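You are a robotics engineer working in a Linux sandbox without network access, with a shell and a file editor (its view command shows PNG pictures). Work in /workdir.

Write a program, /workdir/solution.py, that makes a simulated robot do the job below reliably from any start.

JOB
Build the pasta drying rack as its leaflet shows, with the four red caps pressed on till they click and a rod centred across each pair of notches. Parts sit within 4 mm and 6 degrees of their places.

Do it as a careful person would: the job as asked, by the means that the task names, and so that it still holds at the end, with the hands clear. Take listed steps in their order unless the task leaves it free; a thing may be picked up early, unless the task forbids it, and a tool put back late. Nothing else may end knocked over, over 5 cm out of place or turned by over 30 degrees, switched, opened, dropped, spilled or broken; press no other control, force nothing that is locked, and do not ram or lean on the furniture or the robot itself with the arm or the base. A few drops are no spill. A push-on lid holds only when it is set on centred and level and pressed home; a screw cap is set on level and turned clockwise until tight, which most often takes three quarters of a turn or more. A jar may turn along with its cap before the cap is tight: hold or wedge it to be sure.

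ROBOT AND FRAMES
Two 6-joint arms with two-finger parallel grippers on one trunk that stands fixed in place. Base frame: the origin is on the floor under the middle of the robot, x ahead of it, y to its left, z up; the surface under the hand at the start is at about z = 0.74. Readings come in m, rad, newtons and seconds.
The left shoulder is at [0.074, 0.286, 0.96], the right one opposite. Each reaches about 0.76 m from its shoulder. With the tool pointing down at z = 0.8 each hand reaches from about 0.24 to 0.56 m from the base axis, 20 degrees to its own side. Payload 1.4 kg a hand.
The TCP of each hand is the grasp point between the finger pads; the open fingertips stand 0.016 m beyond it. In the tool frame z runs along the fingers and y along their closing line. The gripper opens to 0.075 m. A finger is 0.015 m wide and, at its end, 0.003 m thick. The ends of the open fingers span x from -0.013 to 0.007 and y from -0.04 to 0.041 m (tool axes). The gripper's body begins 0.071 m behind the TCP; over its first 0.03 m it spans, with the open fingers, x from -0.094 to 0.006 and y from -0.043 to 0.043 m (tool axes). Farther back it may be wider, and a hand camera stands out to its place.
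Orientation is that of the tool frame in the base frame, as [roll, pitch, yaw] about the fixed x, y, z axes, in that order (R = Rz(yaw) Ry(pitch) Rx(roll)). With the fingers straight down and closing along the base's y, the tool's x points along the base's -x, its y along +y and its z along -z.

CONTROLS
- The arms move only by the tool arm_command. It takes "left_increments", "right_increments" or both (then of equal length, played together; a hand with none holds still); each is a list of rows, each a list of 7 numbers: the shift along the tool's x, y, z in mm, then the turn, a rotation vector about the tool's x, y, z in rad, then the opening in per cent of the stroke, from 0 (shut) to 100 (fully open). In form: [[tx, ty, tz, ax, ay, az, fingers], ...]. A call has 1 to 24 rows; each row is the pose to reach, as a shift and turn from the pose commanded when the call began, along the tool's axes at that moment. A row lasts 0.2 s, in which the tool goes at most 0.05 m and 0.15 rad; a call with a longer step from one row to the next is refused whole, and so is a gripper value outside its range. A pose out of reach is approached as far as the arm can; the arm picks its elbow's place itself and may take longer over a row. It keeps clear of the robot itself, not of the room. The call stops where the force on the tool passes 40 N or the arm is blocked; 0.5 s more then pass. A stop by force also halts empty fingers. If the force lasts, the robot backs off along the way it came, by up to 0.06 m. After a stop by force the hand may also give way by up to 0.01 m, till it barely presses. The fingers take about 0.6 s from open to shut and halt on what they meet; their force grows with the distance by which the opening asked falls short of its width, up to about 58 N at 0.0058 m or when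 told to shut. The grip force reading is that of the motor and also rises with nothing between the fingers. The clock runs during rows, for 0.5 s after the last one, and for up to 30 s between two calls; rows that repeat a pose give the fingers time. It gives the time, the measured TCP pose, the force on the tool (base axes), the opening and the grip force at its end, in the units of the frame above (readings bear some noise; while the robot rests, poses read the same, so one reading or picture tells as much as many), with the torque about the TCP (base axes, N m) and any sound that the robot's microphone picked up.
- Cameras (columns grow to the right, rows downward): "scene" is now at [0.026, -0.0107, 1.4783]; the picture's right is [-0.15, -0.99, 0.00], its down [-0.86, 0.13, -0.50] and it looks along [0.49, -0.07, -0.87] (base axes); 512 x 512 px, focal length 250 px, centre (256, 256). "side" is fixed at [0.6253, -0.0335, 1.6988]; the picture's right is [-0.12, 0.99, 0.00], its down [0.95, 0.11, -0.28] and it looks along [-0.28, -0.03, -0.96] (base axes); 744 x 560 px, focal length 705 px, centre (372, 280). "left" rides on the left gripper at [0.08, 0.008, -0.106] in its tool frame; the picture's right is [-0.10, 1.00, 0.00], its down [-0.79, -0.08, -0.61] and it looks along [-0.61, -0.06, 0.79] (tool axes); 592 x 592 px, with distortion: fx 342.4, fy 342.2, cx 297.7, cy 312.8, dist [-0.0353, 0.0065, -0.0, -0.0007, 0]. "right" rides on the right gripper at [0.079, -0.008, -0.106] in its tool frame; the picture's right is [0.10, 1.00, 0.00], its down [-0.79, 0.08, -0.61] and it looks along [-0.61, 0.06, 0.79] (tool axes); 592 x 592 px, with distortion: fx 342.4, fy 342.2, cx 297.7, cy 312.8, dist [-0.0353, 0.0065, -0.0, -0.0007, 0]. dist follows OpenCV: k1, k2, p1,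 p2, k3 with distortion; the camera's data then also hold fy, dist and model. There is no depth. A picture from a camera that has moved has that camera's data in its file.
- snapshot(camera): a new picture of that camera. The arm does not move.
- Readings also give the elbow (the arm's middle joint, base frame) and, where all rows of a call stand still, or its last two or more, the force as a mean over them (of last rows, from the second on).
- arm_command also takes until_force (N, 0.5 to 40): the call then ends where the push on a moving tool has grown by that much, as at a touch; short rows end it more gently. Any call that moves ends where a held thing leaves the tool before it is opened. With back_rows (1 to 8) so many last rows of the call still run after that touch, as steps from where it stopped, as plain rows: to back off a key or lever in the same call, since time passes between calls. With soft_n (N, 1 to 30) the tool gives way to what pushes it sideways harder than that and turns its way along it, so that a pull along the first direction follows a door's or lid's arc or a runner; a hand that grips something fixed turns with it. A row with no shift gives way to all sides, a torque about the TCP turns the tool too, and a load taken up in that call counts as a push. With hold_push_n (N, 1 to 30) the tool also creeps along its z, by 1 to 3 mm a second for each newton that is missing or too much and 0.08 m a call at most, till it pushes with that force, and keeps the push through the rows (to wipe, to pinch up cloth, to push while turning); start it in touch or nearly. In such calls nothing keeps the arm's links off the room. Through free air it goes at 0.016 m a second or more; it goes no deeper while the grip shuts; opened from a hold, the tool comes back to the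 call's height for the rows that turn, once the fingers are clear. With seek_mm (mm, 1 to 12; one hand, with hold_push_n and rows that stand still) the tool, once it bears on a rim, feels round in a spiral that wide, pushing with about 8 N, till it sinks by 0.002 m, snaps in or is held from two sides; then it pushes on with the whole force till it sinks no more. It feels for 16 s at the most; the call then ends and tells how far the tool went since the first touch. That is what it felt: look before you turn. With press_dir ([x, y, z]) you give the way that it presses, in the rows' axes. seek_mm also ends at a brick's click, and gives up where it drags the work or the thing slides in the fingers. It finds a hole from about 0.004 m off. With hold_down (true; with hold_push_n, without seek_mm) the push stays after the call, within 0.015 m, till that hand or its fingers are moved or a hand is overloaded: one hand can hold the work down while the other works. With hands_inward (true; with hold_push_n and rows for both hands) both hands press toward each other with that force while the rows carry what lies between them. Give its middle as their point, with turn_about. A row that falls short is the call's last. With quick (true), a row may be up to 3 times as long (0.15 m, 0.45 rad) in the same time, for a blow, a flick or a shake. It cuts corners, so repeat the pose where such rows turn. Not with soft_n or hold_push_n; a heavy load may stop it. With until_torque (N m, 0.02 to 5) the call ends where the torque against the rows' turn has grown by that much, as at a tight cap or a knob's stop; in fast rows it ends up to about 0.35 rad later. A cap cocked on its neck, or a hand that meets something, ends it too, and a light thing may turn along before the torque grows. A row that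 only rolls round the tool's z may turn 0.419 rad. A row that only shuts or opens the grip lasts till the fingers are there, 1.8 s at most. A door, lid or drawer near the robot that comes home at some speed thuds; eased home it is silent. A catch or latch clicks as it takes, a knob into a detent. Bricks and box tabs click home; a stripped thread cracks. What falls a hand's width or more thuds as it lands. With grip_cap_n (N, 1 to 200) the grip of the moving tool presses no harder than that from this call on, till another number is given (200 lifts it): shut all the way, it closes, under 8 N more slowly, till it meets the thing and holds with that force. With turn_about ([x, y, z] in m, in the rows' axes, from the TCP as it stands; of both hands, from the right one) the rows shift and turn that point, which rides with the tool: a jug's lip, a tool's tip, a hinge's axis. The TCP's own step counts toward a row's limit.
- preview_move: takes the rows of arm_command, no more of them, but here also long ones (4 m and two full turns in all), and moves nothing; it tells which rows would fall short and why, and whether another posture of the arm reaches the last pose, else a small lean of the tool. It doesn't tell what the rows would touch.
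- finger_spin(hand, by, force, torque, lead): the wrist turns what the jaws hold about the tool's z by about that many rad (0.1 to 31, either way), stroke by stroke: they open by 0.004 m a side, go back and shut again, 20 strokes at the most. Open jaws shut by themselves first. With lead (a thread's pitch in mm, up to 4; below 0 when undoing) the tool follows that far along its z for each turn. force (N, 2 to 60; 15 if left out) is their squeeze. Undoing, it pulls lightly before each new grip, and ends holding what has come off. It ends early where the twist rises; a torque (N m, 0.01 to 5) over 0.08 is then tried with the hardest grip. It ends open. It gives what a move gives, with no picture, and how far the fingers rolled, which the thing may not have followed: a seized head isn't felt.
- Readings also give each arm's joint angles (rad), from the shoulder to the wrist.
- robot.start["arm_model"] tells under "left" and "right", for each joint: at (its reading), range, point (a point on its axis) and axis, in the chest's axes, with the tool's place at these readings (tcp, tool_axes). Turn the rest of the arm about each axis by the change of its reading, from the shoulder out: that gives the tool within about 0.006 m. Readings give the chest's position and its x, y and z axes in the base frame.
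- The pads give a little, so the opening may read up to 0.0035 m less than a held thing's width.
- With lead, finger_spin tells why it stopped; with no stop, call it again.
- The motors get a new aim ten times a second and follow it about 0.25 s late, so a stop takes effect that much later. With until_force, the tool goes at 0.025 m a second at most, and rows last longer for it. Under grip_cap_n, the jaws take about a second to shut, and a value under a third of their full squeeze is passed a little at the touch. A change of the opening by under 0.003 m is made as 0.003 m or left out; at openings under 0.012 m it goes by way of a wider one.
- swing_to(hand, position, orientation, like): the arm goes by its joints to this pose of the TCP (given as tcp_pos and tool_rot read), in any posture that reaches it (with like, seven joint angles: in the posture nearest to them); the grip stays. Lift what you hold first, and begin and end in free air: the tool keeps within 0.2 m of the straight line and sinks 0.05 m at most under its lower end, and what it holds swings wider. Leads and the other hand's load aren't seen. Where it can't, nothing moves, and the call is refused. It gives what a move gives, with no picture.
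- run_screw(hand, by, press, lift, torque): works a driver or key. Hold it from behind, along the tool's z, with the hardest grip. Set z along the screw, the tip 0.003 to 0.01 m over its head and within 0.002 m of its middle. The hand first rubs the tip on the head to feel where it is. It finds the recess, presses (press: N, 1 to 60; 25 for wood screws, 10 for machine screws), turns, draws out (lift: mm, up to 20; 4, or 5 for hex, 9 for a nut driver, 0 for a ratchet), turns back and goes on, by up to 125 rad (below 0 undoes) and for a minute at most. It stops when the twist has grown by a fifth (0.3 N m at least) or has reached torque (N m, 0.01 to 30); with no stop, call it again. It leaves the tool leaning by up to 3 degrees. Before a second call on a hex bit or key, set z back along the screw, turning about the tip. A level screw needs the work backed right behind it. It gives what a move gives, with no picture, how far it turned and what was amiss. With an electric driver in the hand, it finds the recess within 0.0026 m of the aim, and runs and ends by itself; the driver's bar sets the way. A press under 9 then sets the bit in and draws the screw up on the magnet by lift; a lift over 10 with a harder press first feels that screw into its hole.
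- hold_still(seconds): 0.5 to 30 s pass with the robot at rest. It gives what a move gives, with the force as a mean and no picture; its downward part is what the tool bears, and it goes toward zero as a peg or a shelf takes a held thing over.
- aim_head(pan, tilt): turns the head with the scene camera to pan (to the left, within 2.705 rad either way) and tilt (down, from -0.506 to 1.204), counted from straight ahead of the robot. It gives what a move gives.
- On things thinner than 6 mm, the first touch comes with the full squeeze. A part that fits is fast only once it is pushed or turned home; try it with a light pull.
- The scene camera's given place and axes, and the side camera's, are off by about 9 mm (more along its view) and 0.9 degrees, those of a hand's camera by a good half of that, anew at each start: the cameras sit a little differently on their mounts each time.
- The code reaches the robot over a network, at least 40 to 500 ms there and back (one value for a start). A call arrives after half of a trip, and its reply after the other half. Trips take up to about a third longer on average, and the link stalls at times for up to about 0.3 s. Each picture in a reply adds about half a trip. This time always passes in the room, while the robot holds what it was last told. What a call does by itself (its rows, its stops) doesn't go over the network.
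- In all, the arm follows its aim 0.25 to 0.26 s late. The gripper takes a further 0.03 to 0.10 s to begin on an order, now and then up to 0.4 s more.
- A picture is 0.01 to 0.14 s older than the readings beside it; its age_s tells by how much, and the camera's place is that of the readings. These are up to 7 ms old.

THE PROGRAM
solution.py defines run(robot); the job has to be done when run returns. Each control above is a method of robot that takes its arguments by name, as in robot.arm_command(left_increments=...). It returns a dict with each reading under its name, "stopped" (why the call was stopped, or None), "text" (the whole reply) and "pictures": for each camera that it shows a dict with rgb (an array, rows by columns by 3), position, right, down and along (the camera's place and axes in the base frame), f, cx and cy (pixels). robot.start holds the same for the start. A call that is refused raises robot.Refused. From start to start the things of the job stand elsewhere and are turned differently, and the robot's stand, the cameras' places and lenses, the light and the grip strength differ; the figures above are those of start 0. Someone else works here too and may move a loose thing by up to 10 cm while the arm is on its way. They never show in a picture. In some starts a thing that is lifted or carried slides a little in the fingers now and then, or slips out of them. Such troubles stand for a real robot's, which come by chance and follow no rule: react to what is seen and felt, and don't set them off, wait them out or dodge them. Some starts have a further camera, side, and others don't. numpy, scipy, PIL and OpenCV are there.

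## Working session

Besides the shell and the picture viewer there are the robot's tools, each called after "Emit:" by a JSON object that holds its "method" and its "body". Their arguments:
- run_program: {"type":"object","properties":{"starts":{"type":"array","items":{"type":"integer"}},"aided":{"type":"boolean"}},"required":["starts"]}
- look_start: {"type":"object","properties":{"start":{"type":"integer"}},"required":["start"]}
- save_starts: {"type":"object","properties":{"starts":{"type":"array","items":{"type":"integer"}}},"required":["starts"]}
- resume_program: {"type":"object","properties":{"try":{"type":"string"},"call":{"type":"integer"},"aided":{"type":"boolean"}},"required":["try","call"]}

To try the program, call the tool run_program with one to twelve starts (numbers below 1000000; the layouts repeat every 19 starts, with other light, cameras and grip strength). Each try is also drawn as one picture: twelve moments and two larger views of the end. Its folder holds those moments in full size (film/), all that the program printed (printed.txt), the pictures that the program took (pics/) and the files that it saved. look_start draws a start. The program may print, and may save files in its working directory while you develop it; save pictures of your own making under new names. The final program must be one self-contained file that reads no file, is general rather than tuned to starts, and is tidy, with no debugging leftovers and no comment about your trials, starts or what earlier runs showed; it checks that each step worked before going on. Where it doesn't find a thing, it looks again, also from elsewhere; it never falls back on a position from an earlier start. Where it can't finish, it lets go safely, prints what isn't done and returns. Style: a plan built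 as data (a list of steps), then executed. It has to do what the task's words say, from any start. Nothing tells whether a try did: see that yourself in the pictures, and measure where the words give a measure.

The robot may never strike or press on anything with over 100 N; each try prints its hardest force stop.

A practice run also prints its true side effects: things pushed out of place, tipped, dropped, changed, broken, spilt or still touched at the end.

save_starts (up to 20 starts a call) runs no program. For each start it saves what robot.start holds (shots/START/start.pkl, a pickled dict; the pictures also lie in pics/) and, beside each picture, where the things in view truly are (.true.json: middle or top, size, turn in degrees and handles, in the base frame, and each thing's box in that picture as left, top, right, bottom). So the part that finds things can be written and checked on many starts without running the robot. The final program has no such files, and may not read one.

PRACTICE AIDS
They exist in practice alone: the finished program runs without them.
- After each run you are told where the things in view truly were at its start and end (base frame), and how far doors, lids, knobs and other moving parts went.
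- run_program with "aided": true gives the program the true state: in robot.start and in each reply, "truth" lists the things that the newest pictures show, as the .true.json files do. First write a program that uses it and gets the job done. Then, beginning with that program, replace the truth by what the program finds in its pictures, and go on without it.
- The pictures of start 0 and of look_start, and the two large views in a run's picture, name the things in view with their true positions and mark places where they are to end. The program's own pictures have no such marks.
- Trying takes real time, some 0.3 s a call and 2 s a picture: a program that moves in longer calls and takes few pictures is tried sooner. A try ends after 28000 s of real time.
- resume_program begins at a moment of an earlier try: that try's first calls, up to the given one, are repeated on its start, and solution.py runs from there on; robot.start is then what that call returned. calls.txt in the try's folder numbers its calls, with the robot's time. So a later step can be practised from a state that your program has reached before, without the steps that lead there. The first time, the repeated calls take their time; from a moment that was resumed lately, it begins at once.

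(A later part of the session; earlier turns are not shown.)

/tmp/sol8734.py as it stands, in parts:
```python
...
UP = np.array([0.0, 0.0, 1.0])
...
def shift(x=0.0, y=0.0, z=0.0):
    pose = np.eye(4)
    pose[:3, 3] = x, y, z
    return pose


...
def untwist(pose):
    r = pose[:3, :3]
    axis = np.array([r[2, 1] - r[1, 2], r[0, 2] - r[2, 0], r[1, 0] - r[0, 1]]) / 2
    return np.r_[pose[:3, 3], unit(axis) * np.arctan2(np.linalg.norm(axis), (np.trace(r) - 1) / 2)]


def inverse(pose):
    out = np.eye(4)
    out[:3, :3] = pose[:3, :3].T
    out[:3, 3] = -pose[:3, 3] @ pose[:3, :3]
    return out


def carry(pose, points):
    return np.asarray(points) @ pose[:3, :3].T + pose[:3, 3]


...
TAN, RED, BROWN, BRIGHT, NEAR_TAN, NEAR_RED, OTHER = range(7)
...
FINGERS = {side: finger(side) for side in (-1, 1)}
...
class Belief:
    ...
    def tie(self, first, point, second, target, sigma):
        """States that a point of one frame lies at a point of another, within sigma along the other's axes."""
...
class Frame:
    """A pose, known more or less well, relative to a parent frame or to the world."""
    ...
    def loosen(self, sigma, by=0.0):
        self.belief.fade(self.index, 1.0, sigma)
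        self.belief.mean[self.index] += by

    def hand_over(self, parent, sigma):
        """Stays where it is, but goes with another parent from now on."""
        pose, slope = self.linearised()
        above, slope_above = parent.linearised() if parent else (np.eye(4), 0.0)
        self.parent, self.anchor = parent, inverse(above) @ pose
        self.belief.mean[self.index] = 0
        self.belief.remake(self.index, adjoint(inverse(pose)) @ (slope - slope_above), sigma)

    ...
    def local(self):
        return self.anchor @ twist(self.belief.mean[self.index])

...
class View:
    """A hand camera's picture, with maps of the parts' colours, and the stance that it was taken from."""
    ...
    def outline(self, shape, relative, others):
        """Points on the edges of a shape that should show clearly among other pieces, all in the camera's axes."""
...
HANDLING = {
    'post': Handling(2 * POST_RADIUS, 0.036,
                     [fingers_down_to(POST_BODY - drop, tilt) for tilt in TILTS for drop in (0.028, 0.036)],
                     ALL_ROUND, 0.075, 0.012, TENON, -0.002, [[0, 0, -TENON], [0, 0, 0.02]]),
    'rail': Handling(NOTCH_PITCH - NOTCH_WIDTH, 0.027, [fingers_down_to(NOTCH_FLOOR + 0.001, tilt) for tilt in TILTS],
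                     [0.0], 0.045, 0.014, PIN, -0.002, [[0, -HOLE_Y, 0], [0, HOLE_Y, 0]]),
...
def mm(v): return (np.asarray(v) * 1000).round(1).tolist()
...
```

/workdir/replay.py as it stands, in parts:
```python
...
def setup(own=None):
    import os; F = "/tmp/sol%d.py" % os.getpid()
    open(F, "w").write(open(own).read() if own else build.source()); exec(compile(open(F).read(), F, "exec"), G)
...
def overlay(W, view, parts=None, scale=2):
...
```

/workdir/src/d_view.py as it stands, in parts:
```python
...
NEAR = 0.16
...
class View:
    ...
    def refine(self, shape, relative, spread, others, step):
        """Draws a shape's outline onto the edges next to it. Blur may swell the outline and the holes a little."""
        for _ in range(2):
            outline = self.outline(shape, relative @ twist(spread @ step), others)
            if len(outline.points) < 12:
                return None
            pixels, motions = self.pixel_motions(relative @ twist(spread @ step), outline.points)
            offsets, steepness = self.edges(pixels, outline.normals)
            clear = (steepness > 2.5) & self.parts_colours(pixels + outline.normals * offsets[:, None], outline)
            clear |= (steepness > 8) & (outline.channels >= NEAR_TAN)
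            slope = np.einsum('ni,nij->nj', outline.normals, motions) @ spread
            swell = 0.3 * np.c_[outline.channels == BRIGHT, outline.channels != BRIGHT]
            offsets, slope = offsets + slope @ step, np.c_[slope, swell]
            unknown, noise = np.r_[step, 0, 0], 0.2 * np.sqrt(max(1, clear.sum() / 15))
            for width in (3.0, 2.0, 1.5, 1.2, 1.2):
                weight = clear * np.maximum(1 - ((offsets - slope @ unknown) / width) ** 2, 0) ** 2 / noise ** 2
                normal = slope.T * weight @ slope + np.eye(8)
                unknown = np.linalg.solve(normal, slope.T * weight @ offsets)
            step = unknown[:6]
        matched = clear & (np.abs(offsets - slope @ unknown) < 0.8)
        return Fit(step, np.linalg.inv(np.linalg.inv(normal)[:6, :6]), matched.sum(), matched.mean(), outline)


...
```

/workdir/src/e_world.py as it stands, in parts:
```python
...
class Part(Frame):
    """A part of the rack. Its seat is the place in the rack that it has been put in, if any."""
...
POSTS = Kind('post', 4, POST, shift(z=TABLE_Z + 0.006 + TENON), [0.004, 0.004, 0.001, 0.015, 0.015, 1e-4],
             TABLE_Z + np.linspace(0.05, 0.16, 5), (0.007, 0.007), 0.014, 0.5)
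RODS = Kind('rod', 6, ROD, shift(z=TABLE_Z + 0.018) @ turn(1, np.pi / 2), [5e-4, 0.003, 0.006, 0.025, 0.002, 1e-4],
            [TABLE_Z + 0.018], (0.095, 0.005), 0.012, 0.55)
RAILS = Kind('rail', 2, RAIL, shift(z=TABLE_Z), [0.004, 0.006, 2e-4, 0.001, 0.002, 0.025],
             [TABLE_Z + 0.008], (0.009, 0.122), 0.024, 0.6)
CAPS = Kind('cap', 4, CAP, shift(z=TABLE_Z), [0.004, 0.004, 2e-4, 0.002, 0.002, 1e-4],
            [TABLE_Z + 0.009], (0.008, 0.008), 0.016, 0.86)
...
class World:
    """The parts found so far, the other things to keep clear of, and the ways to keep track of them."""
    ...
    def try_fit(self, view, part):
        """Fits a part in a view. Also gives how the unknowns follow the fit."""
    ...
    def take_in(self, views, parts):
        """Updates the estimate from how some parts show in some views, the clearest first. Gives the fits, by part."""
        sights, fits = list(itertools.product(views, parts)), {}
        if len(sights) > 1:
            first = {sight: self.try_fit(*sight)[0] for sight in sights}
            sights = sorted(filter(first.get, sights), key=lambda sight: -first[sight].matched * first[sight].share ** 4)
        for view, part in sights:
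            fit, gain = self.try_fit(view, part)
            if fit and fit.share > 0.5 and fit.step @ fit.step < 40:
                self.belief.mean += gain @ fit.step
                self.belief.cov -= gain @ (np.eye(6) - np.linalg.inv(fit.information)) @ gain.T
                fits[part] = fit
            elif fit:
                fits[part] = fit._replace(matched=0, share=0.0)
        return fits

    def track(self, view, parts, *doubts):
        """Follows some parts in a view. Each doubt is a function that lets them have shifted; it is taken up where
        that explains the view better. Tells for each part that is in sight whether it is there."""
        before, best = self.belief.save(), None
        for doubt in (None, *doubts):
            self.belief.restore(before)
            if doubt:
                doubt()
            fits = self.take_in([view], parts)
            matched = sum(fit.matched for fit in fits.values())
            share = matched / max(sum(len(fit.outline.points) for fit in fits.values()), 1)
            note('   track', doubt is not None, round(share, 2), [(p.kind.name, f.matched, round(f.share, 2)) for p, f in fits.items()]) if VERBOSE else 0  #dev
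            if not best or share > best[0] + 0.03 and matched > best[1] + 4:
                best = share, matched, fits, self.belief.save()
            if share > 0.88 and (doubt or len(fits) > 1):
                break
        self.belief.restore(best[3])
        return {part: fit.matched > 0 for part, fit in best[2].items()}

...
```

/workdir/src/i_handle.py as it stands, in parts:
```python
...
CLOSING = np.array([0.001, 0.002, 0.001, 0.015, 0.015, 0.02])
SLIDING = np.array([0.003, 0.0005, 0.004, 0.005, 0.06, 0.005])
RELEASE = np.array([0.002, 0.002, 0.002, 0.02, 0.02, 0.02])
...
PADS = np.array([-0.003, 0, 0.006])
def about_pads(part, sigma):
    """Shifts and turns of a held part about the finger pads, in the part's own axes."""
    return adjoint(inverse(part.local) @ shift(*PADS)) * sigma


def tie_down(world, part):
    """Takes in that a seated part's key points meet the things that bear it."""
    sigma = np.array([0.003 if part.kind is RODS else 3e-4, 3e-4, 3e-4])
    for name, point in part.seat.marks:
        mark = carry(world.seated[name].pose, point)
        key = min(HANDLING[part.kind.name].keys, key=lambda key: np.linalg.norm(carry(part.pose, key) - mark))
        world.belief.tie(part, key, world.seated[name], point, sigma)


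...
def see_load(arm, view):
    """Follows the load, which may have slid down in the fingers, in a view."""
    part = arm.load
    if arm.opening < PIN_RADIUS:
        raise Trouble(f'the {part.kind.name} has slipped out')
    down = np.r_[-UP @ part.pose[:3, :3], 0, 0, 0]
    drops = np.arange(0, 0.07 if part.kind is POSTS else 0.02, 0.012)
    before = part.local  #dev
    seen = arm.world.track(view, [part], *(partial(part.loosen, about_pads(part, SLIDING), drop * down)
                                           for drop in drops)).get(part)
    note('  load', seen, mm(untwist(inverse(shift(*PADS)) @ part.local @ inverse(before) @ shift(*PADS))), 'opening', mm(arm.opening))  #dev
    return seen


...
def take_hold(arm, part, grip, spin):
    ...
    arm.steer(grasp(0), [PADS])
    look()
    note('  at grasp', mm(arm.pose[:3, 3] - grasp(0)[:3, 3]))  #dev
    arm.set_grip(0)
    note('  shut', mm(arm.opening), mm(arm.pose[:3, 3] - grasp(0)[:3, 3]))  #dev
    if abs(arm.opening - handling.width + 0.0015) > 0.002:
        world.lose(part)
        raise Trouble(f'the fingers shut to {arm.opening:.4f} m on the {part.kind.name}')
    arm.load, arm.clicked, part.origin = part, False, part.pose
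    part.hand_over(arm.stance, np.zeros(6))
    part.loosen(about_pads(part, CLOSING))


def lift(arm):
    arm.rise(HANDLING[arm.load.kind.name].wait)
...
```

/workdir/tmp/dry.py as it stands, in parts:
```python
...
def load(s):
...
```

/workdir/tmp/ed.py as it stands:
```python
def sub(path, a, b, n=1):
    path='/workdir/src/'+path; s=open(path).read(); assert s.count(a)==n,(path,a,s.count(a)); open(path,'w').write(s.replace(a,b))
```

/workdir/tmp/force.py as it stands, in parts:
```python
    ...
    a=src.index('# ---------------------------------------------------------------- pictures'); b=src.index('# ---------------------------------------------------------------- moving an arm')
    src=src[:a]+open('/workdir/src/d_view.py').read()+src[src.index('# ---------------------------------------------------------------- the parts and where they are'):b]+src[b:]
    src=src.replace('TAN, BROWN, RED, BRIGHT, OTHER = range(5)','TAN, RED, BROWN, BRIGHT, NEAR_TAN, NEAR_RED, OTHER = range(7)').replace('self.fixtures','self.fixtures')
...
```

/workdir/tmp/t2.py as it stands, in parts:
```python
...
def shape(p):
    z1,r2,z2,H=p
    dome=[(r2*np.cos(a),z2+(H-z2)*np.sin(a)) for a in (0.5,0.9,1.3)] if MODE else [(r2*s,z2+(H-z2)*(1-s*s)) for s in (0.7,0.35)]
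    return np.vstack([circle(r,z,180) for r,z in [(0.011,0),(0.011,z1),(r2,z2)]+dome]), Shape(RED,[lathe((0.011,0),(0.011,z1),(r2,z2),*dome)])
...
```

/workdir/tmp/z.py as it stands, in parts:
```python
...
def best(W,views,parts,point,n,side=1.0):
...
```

```bash
cd /workdir && cat > tmp/e7.py <<'EOF'
from ed import sub
sub('i_handle.py', "SLIDING = np.array([0.003, 0.0005, 0.004, 0.005, 0.06, 0.005])", "SLIDING = np.array([0.003, 0.0002, 0.004, 0.002, 0.06, 0.002])")
sub('i_handle.py', '''def tie_down(world, part):''', '''def note_held(arm, part):
    """Takes in that the fingers have shut on a part, and that their flat pads hold its axis midway between them."""
    arm.load, arm.clicked, part.origin = part, False, part.pose
    part.hand_over(arm.stance, np.zeros(6))
    part.loosen(about_pads(part, CLOSING))
    for z in carry(inverse(part.local), PADS)[2] + np.array([-0.05, 0.05]):
        arm.world.belief.tie(part, z * UP, arm.stance, 0, [1, 5e-4, 1])


def tie_down(world, part):''')
sub('i_handle.py', '''    arm.load, arm.clicked, part.origin = part, False, part.pose
    part.hand_over(arm.stance, np.zeros(6))
    part.loosen(about_pads(part, CLOSING))


def lift''', '''    note_held(arm, part)


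def lift''')
sub('i_handle.py', "drops = np.arange(0, 0.07 if part.kind is POSTS else 0.02, 0.012)", "drops = np.arange(0, 0.07 if part.kind is POSTS else 0.01, 0.012)")
sub('e_world.py', '''            if fit and fit.share > 0.5 and fit.step @ fit.step < 40:
                self.belief.mean += gain @ fit.step
                self.belief.cov -= gain @ (np.eye(6) - np.linalg.inv(fit.information)) @ gain.T
                fits[part] = fit
            elif fit:
                fits[part] = fit._replace(matched=0, share=0.0)
''', '''            if fit:
                fits[part] = fit if fit.step @ fit.step < 40 else fit._replace(matched=0, share=0.0)
                if fits[part].share > 0.5:
                    self.belief.mean += gain @ fit.step
                    self.belief.cov -= gain @ (np.eye(6) - np.linalg.inv(fit.information)) @ gain.T
''')
sub('e_world.py', "matched > best[1] + 4:", "matched > best[1] + 7:")
sub('e_world.py', "return {part: fit.matched > 0 for part, fit in best[2].items()}", "return {part: fit.share > 0.5 for part, fit in best[2].items()}")
EOF
cp -r src /tmp/src_before_track && cd tmp && python3 e7.py && cd .. && cat > tmp/c2.py <<'EOF'
"""c2.py RUN [kind] [grasp numbers] : the present see_load on the collected pictures of held parts"""
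import sys,pickle,os; sys.path.insert(0,'/workdir'); import replay, numpy as np, cv2
replay.setup(); G=replay.G; G['note']=lambda *a:(print(*a) if os.environ.get('V') else None); globals().update({k:v for k,v in G.items() if not k.startswith('__')})
class R: last={}; count=0; offline=True
G['Recorder'].current=R
D=pickle.load(open('/tmp/loads/%s.pkl'%sys.argv[1],'rb')); K={'post':POSTS,'rail':RAILS,'cap':CAPS,'rod':RODS}
class A: pass
ims=[]
for gi,g in enumerate(D):
    kind=K[g[0]['kind']]
    if len(sys.argv)>2 and sys.argv[2] not in (kind.name,'all'): continue
    if len(sys.argv)>3 and str(gi) not in sys.argv[3].split(','): continue
    W=World(); B=W.belief; arm=A(); arm.world=W; arm.stance=Frame(B,None,g[0]['tool'],np.zeros(6)); arm.mount=Frame(B,None,g[0]['mount'],[2e-4]*3+[1e-3]*3)
    p=Part(B,kind,g[0]['tool']@g[0]['before'],np.array([5e-4]*3+[0.005,0.005,1e-4])); note_held(arm,p); W.parts=[p]
    out=[];old=[]; tr=[]
    for r in g:
        arm.stance.anchor=r['tool']; arm.opening=r['opening']; arm.pose=r['tool']
        sur=[(FINGERS[s] if s in (1,-1) else G[s],po) for s,po in r['sur']]
        W.surroundings=lambda view,without=(): sur
        v=View(r['picture'],r['cast'],arm.stance,arm.mount,r['opening']); b=p.local
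        seen=see_load(arm,v)
        keys=HANDLING[kind.name].keys
        d=carry(r['tool']@p.local,keys)-carry(r['tool']@r['after'],keys)
        c=[0,0,{'post':0.081,'rod':0,'rail':0.011,'cap':0.0105}[kind.name]]
        fit=W.try_fit(v,p)[0]
        s='%d%s%s d%.1f'%(r['n'],{None:'.',True:'o',False:'X'}[seen],{None:'.',True:'o',False:'X'}[r['seen']],1000*np.abs(d).max())
        if fit: s+=' %d/%d'%(fit.matched,len(fit.outline.points))
        st=untwist(inverse(shift(*PADS))@p.local@inverse(b)@shift(*PADS))*1000
        if np.abs(st[:3]).max()>1.5 or np.abs(st[3:]).max()>25: s+=' slid%s'%st.round().astype(int).tolist()
        if r['truth'] is not None: tr.append([carry(r['tool']@p.local,c)-r['truth'],carry(r['tool']@r['after'],c)-r['truth']])
        out.append(s)
        if os.environ.get('OV') and str(r['n']) in os.environ['OV'].split(','): ims.append(replay.overlay(W,v,[p],2))
    e=np.sqrt((np.array(tr)**2).mean(0)) if tr else np.zeros((2,3))
    if os.environ.get('Q'): print(gi,kind.name,'new',mm(e[0]),'old',mm(e[1]),' | '.join(s for s in out if 'slid' in s or 'X' in s or float(s.split(' d')[1].split()[0])>1))
    else: print(gi,kind.name,'new',mm(e[0]),'old',mm(e[1]),' | '.join(out))
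if ims: cv2.imwrite('/workdir/tmp/m.png',np.hstack(ims))
EOF
export OMP_NUM_THREADS=1; (Q=1 python3 tmp/c2.py 027_start11 all > tmp/a.txt 2>&1 &  Q=1 python3 tmp/c2.py 027_start7 all > tmp/b.txt 2>&1; wait); cat tmp/a.txt tmp/b.txt
```

```text
0 post new [1.1, 0.5, 0.7] old [1.0, 0.5, 0.6] 
1 post new [0.7, 0.2, 1.0] old [0.8, 0.3, 0.9] 
2 post new [1.5, 1.3, 1.2] old [1.5, 1.3, 1.2] 
3 post new [0.9, 0.7, 0.6] old [0.9, 0.7, 0.6] 
4 rail new [0.4, 0.8, 0.3] old [0.4, 0.9, 0.3] 
5 rail new [0.5, 0.7, 0.6] old [0.6, 0.7, 0.6] 
6 rail new [0.5, 0.5, 0.5] old [0.5, 0.5, 0.5] 
7 cap new [1.3, 1.1, 1.0] old [1.8, 1.8, 0.7] 271oo d1.6 75/84 | 280oo d1.3 73/83 | 282oo d1.2 76/83 | 284oo d1.1 76/84
8 cap new [1.0, 0.5, 0.7] old [1.1, 0.5, 0.8] 
9 cap new [0.6, 0.7, 0.7] old [0.6, 0.7, 0.7] 
10 cap new [0.0, 0.0, 0.0] old [0.0, 0.0, 0.0] 394oo d0.1 64/73 slid[0, 0, 0, 0, -32, 2]
11 rod new [0.5, 0.5, 0.6] old [1.2, 0.6, 0.7] 438oo d2.9 33/46 | 440oo d1.3 28/52 | 442XX d1.3 15/45 | 446XX d0.3 20/45
12 rod new [0.2, 0.5, 0.6] old [0.3, 0.5, 0.5] 
13 rod new [0.5, 0.6, 0.6] old [1.1, 0.6, 0.8] 504oo d1.5 26/48 | 506oo d1.2 30/51 | 508Xo d1.3 26/52 | 510oo d1.2 32/47
14 rod new [0.7, 0.7, 0.6] old [1.1, 0.9, 2.0] 530Xo d3.2 19/39 | 532XX d3.4 20/40 | 534XX d3.3 14/40 | 536XX d3.3 18/37 | 538oo d3.6 25/41 | 540XX d3.7 19/42 | 542XX d3.7 15/43 | 544XX d3.6 15/39 | 546XX d3.7 14/41 | 548oo d4.1 27/38 | 550oo d3.6 26/38 | 552oo d3.6 24/40 | 554oo d3.5 28/40
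15 rod new [1.8, 1.0, 1.9] old [1.8, 1.1, 0.5] 580Xo d0.2 19/40 | 582XX d0.2 20/44 | 584oo d8.1 25/38 slid[0, 0, -1, -1, -51, 4]
16 rod new [1.4, 0.4, 2.9] old [1.8, 2.5, 7.6] 601oo d19.1 40/41 slid[3, 0, 7, -2, 142, -2] | 606oo d18.2 30/41 | 608oo d17.9 21/41 | 610oX d16.8 17/41 | 612oo d16.1 22/38 | 614oo d15.6 23/38 | 616Xo d15.7 20/41 | 618XX d15.7 20/41 | 620XX d15.7 14/41 | 622XX d15.7 15/39 | 624XX d15.7 17/40 | 626XX d15.7 17/41 | 628XX d15.7 15/43 | 630XX d15.7 16/45 | 632XX d15.7 20/44 | 634XX d15.6 13/39 | 636oo d14.0 27/36 slid[1, 0, 1, 1, -102, 0] | 638Xo d17.7 19/39 | 640XX d17.8 15/39 | 642XX d17.8 10/38 | 644oo d18.2 18/37 | 646oo d13.4 28/37 | 648oo d13.9 24/42 | 650oo d11.2 28/37 | 652XX d11.2 16/37 | 654oo d10.2 20/37 | 656XX d10.2 20/40 | 658oo d9.4 22/40 | 660oo d8.1 24/39 | 662oo d7.5 19/37 | 664XX d7.5 16/40 | 666oo d6.2 31/41
0 rail new [0.3, 0.5, 0.4] old [0.3, 0.5, 0.3] 
1 rail new [0.6, 0.4, 0.4] old [0.6, 0.4, 0.5] 
2 post new [1.0, 0.4, 0.7] old [0.8, 0.4, 0.6] 
3 post new [0.9, 1.0, 0.6] old [0.9, 1.0, 0.5] 
4 post new [0.5, 2.0, 0.6] old [0.4, 1.9, 0.5] 
5 post new [0.9, 0.5, 0.4] old [1.0, 0.5, 0.4] 
6 rail new [0.4, 1.0, 0.5] old [0.4, 1.0, 0.5] 
7 rail new [0.7, 0.8, 0.4] old [0.6, 0.7, 0.4] 
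8 cap new [0.0, 0.0, 0.0] old [0.0, 0.0, 0.0] 
9 cap new [1.2, 0.9, 0.8] old [1.2, 0.8, 0.7] 
10 cap new [0.6, 0.4, 0.5] old [0.6, 0.3, 0.5] 
11 cap new [1.1, 0.6, 0.9] old [0.8, 0.6, 0.7] 466oo d0.7 64/78 slid[1, 0, -1, -3, -52, -4]
12 rod new [0.9, 0.6, 0.3] old [0.9, 0.5, 0.3] 
13 rod new [0.9, 0.5, 0.5] old [0.9, 0.5, 0.5] 
14 rod new [1.1, 0.6, 0.7] old [1.5, 0.5, 4.2] 579oo d6.9 66/83 | 581oo d6.9 73/93 | 583oo d6.9 72/91 | 585oo d6.9 70/88 | 587oo d6.8 62/85
15 rod new [0.7, 0.7, 0.8] old [0.7, 0.7, 0.6] 603oo d0.7 80/89 slid[0, 0, -2, 0, 8, 0]
16 rod new [0.8, 0.5, 0.6] old [0.8, 0.5, 0.6] 
17 rod new [1.0, 0.6, 0.5] old [1.0, 0.6, 0.5] 
```

```bash
cd /workdir && OV=546,624 Q=1 python3 tmp/c2.py 027_start11 rod 14,16 >/dev/null; python3 -c "
import cv2
im=cv2.imread('tmp/m.png'); print(im.shape); cv2.imwrite('tmp/m.png', im[350:1184])"
```

```text
(1184, 2368, 3)
```

View /workdir/tmp/m.png

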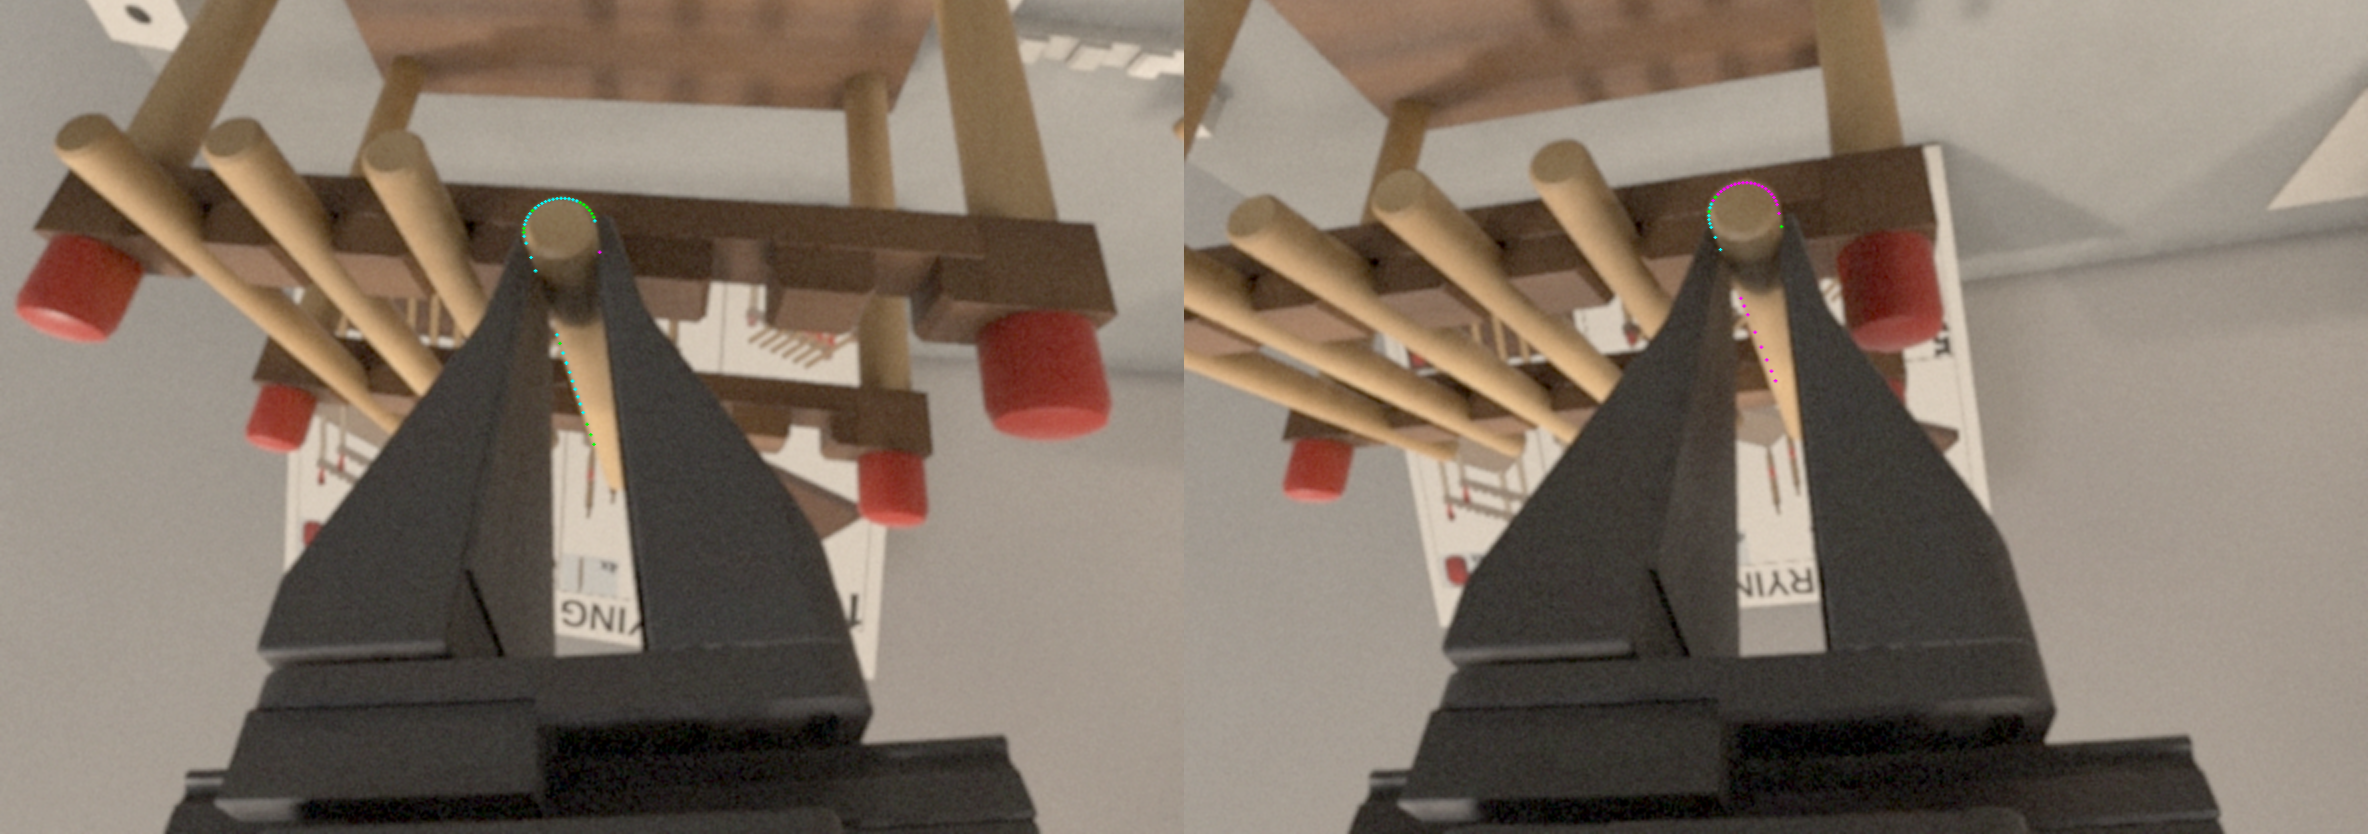

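```bash
cd /workdir && cat > tmp/e7.py <<'EOF'
from ed import sub
sub('d_view.py', "            clear |= (steepness > 8) & (outline.channels >= NEAR_TAN)\n", "            near = np.linalg.norm(carry(relative, outline.points), axis=1) < NEAR\n            clear |= (steepness > 8) & near & (shape.colour != BROWN)\n")
EOF
cd tmp && python3 e7.py && cd .. ; export OMP_NUM_THREADS=1; (for s in 11 13 15; do echo $s; Q=1 python3 tmp/c2.py 027_start$s all; done > tmp/a.txt 2>&1 &  for s in 7 14; do echo $s; Q=1 python3 tmp/c2.py 027_start$s all; done > tmp/b.txt 2>&1; wait); cut -c1-420 tmp/a.txt tmp/b.txt
```

```text
11
0 post new [1.0, 0.5, 0.7] old [1.0, 0.5, 0.6] 
1 post new [0.7, 0.2, 1.0] old [0.8, 0.3, 0.9] 
2 post new [1.1, 0.9, 0.9] old [1.5, 1.3, 1.2] 
3 post new [0.9, 0.7, 0.6] old [0.9, 0.7, 0.6] 
4 rail new [0.4, 0.8, 0.3] old [0.4, 0.9, 0.3] 
5 rail new [0.5, 0.7, 0.6] old [0.6, 0.7, 0.6] 
6 rail new [0.5, 0.5, 0.5] old [0.5, 0.5, 0.5] 
7 cap new [1.3, 1.1, 1.0] old [1.8, 1.8, 0.7] 271oo d1.6 73/84 | 280oo d1.4 73/83 | 282oo d1.3 77/83 | 284oo d1.1 76/84
8 cap new [1.0, 0.5, 0.7] old [1.1, 0.5, 0.8] 
9 cap new [0.6, 0.6, 0.8] old [0.6, 0.7, 0.7] 
10 cap new [0.0, 0.0, 0.0] old [0.0, 0.0, 0.0] 394oo d0.1 68/73 slid[0, 0, 0, 0, -33, 2]
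11 rod new [0.4, 0.5, 0.6] old [1.2, 0.6, 0.7] 438oo d2.6 38/48 | 442oX d1.1 34/46 | 446oX d0.3 34/48
12 rod new [0.4, 0.5, 0.5] old [0.3, 0.5, 0.5] 
13 rod new [0.5, 0.6, 0.6] old [1.1, 0.6, 0.8] 504oo d1.3 37/47 | 506oo d1.1 38/48 | 508oo d1.1 34/49
14 rod new [0.7, 0.6, 0.3] old [1.1, 0.9, 2.0] 530oo d2.9 23/35 | 532oX d3.3 38/41 | 534oX d2.4 38/44 | 536oX d2.7 32/41 | 538oo d3.2 37/38 | 540oX d3.0 37/41 | 542oX d3.0 27/43 | 544oX d2.8 38/42 | 546oX d2.6 35/40 | 548oo d2.9 32/43 | 550oo d2.3 28/38 | 552oo d2.2 31/40 | 554oo d2.4 28/43
15 rod new [1.8, 1.2, 0.8] old [1.8, 1.1, 0.5] 582oX d0.6 32/38
16 rod new [1.0, 0.4, 2.8] old [1.8, 2.5, 7.6] 601oo d18.3 36/37 slid[3, 0, 7, -4, 137, -2] | 606oo d17.0 32/37 | 608oo d16.9 32/38 | 610oX d16.7 34/38 | 612oo d15.6 32/37 | 614oo d14.5 32/38 | 616oo d13.8 33/40 | 618oX d14.2 26/38 | 620oX d14.0 31/41 | 622oX d14.3 30/39 | 624oX d14.7 33/41 | 626oX d14.7 30/36 | 628oX d14.8 35/44 | 630oX d14.8 32/41 | 632oX d14.9 33/44 | 634oX d15.0 31/41 | 636oo d26.5 31/42 | 638oo 
13
0 post new [0.6, 1.0, 0.9] old [0.7, 1.0, 0.9] 
1 post new [0.4, 0.5, 0.6] old [0.4, 0.5, 0.6] 
2 post new [0.9, 0.8, 0.4] old [0.8, 0.6, 0.5] 
3 post new [0.5, 0.6, 0.4] old [0.5, 0.6, 0.4] 
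4 rail new [0.5, 0.4, 0.4] old [0.4, 0.3, 0.4] 
5 rail new [0.8, 1.5, 0.5] old [0.8, 1.4, 0.5] 
6 rail new [0.4, 0.6, 0.5] old [0.4, 0.6, 0.5] 
7 cap new [0.0, 0.0, 0.0] old [0.0, 0.0, 0.0] 
8 cap new [0.3, 0.3, 1.1] old [0.3, 0.3, 1.1] 
9 cap new [1.1, 0.5, 1.0] old [1.1, 0.5, 1.0] 
10 cap new [0.6, 0.4, 0.6] old [0.6, 0.4, 0.6] 442oo d0.1 70/75 slid[0, 0, 0, -2, -32, 2]
11 rod new [0.8, 0.8, 0.3] old [0.8, 0.7, 0.3] 
12 rod new [1.1, 0.2, 0.9] old [1.0, 0.2, 1.1] 
13 rod new [0.5, 0.3, 1.1] old [1.5, 0.5, 0.9] 556oo d1.5 22/28 | 560oo d4.0 28/35 | 562oo d2.7 34/35 | 564oo d2.4 33/37 | 566oo d2.1 31/35 | 568oo d1.7 37/38 | 570oo d1.7 36/41 | 572oo d1.2 34/36
14 rod new [1.7, 0.7, 0.4] old [1.5, 0.8, 0.5] 
15 rod new [0.7, 0.6, 0.3] old [0.6, 0.7, 0.4] 
16 rod new [0.5, 0.7, 0.2] old [0.5, 0.8, 0.2] 
15
0 cap new [0.8, 0.9, 0.7] old [0.8, 0.8, 0.8] 
1 post new [0.6, 0.4, 0.6] old [0.6, 0.5, 0.6] 
2 post new [0.6, 1.6, 0.5] old [0.5, 1.5, 0.5] 
3 post new [0.6, 0.8, 0.8] old [0.7, 0.9, 0.9] 
4 post new [1.2, 0.4, 0.7] old [1.2, 0.4, 0.8] 
5 rail new [0.6, 0.4, 0.3] old [0.6, 0.3, 0.3] 
6 rail new [0.2, 0.5, 0.5] old [0.2, 0.5, 0.5] 
7 cap new [1.2, 1.1, 0.8] old [1.2, 1.2, 0.8] 385oo d0.2 60/70 slid[0, 0, -1, -1, -45, -2]
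8 cap new [0.9, 0.4, 0.4] old [0.9, 0.5, 0.3] 
9 cap new [0.4, 0.8, 0.5] old [0.4, 0.9, 0.5] 
10 cap new [0.0, 0.0, 0.0] old [0.0, 0.0, 0.0] 530oo d0.2 65/70 slid[1, 0, 0, 1, -32, 1]
11 rod new [1.2, 0.5, 1.0] old [1.3, 0.5, 0.9] 577oo d2.2 27/30 | 579oX d2.4 29/31
12 rod new [0.5, 0.5, 1.3] old [0.4, 0.9, 1.7] 601oo d2.2 15/21 | 609oX d0.2 24/29
13 rod new [0.9, 0.5, 0.9] old [0.7, 0.6, 0.8] 634oo d1.3 16/17 | 645oX d0.7 23/30
14 rod new [0.8, 1.0, 0.9] old [1.1, 0.9, 0.8] 682oX d0.6 33/42 | 684oX d0.8 33/42 | 688oo d1.1 34/41
15 rod new [1.2, 0.6, 0.7] old [1.2, 0.5, 0.4] 711oX d1.0 28/42
16 rod new [0.7, 0.6, 0.6] old [0.7, 0.6, 0.6] 744oX d0.6 33/39 | 746oX d0.5 36/40
7
0 rail new [0.3, 0.5, 0.4] old [0.3, 0.5, 0.3] 
1 rail new [0.6, 0.4, 0.4] old [0.6, 0.4, 0.5] 
2 post new [1.0, 0.4, 0.7] old [0.8, 0.4, 0.6] 
3 post new [1.0, 1.1, 0.5] old [0.9, 1.0, 0.5] 
4 post new [0.4, 1.9, 0.5] old [0.4, 1.9, 0.5] 
5 post new [0.9, 0.5, 0.5] old [1.0, 0.5, 0.4] 
6 rail new [0.4, 1.0, 0.5] old [0.4, 1.0, 0.5] 
7 rail new [0.7, 0.8, 0.4] old [0.6, 0.7, 0.4] 
8 cap new [0.0, 0.0, 0.0] old [0.0, 0.0, 0.0] 
9 cap new [1.2, 0.9, 0.8] old [1.2, 0.8, 0.7] 
10 cap new [0.6, 0.4, 0.5] old [0.6, 0.3, 0.5] 
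11 cap new [0.8, 0.6, 0.7] old [0.8, 0.6, 0.7] 
12 rod new [0.9, 0.6, 0.3] old [0.9, 0.5, 0.3] 
13 rod new [0.9, 0.5, 0.5] old [0.9, 0.5, 0.5] 
14 rod new [1.0, 0.6, 0.5] old [1.5, 0.5, 4.2] 579oo d7.0 66/81 | 581oo d7.1 70/90 | 583oo d7.0 69/87 | 585oo d7.0 66/83 | 587oo d6.9 61/81
15 rod new [0.7, 0.7, 0.7] old [0.7, 0.7, 0.6] 
16 rod new [0.8, 0.5, 0.7] old [0.8, 0.5, 0.6] 
17 rod new [1.0, 0.6, 0.7] old [1.0, 0.6, 0.5] 
14
0 post new [1.0, 1.2, 0.7] old [1.1, 1.4, 0.7] 64oo d0.3 119/132 slid[-2, 0, 2, 2, 21, -1] | 88oo d2.6 99/117
1 post new [1.0, 0.6, 0.6] old [1.3, 0.5, 0.8] 
2 post new [0.6, 0.2, 1.1] old [0.6, 0.5, 1.5] 
3 post new [1.1, 0.8, 0.6] old [1.3, 0.6, 0.8] 
4 rail new [0.4, 0.4, 0.5] old [0.4, 0.4, 0.5] 
5 rail new [0.5, 2.0, 0.4] old [0.5, 2.0, 0.4] 
6 rail new [0.3, 1.1, 0.3] old [0.3, 1.1, 0.3] 
7 cap new [0.7, 0.7, 0.8] old [0.8, 0.7, 0.9] 352oo d0.1 67/71 slid[0, 0, 0, -1, -33, -1]
8 cap new [1.2, 0.4, 0.7] old [1.2, 0.5, 0.7] 
9 cap new [1.1, 0.4, 0.6] old [1.1, 0.5, 0.5] 
10 cap new [0.0, 0.0, 0.0] old [0.0, 0.0, 0.0] 462oo d0.1 69/72 slid[0, 0, 0, -2, -29, 4]
11 rod new [1.6, 0.8, 0.7] old [1.4, 0.7, 0.7] 
12 rod new [0.8, 0.8, 0.6] old [1.2, 1.2, 1.8] 522oo d0.4 43/44 slid[4, 0, 7, -1, 118, -4] | 539oo d6.8 38/47 | 541oo d6.4 38/47 | 543oo d6.4 34/42 | 545oo d1.4 42/49
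13 rod new [1.4, 0.8, 0.7] old [1.4, 0.7, 0.3] 
14 rod new [0.6, 0.6, 0.6] old [0.6, 0.6, 0.6] 603oo d1.1 68/89
15 rod new [0.5, 0.4, 0.5] old [0.4, 0.4, 0.7] 
16 rod new [0.6, 0.6, 0.5] old [0.6, 0.6, 0.5] 
```

```bash
cd /workdir && grep -l "left the tool" runs/*/notes.txt runs/*/printed.txt 2>/dev/null; grep -n -B12 -A6 "left the tool" runs/022_start*/notes.txt | cut -c1-260 | head -70
```

```text
runs/022_start3/notes.txt
runs/022_start3/printed.txt
runs/022_start3/notes.txt-257-[295]   miss [[-2.3, 0.9, 10.4], [-3.6, 1.2, 9.7]]
runs/022_start3/notes.txt-258-[297]   rack o..oo.
runs/022_start3/notes.txt-259-[297]   load True [0.0, 0.0, 0.0, 0.1, 0.1, 0.1] opening 19.1
runs/022_start3/notes.txt-260-[297]   miss [[-0.0, -1.1, 3.9], [1.2, -1.4, 3.9]]
runs/022_start3/notes.txt-261-[298]   laid [[-1.5, 0.2, -0.6], [-1.6, 0.2, 0.5]]
runs/022_start3/notes.txt-262-[301] truth rail[-1.6, -1.0, 0.1]
runs/022_start3/notes.txt-263-[301]  choice right -1.29 [334.9, -31.3, 739.9] tilt 24 spin 0.00
runs/022_start3/notes.txt-264-[305]   miss [[-0.7, 0.3, 7.3]]
runs/022_start3/notes.txt-265-[307]   miss [[-0.2, 0.1, 2.0]]
runs/022_start3/notes.txt-266-[309]   at grasp [-0.4, -0.8, 0.5]
runs/022_start3/notes.txt-267-[310]   at grasp [-0.8, -0.4, 1.0]
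runs/022_start3/notes.txt-268-[311]   shut 18.7 [0.2, 0.3, 1.1]
runs/022_start3/notes.txt:269:[312] ['head pan, tilt: [0.037, 1.026]', 'stopped in row 6 (right hand): the held thing left the tool; the commanded pose is now the measured one'] clock: 424.3
runs/022_start3/notes.txt:270:[313] TROUBLE fit the near rail the right arm was stopped: stopped in row 6 (right hand): the held thing left the tool; the commanded pose is now the measured one
runs/022_start3/notes.txt-271-[313] ===== 19 end clock 425.1 cpu 109.7
```

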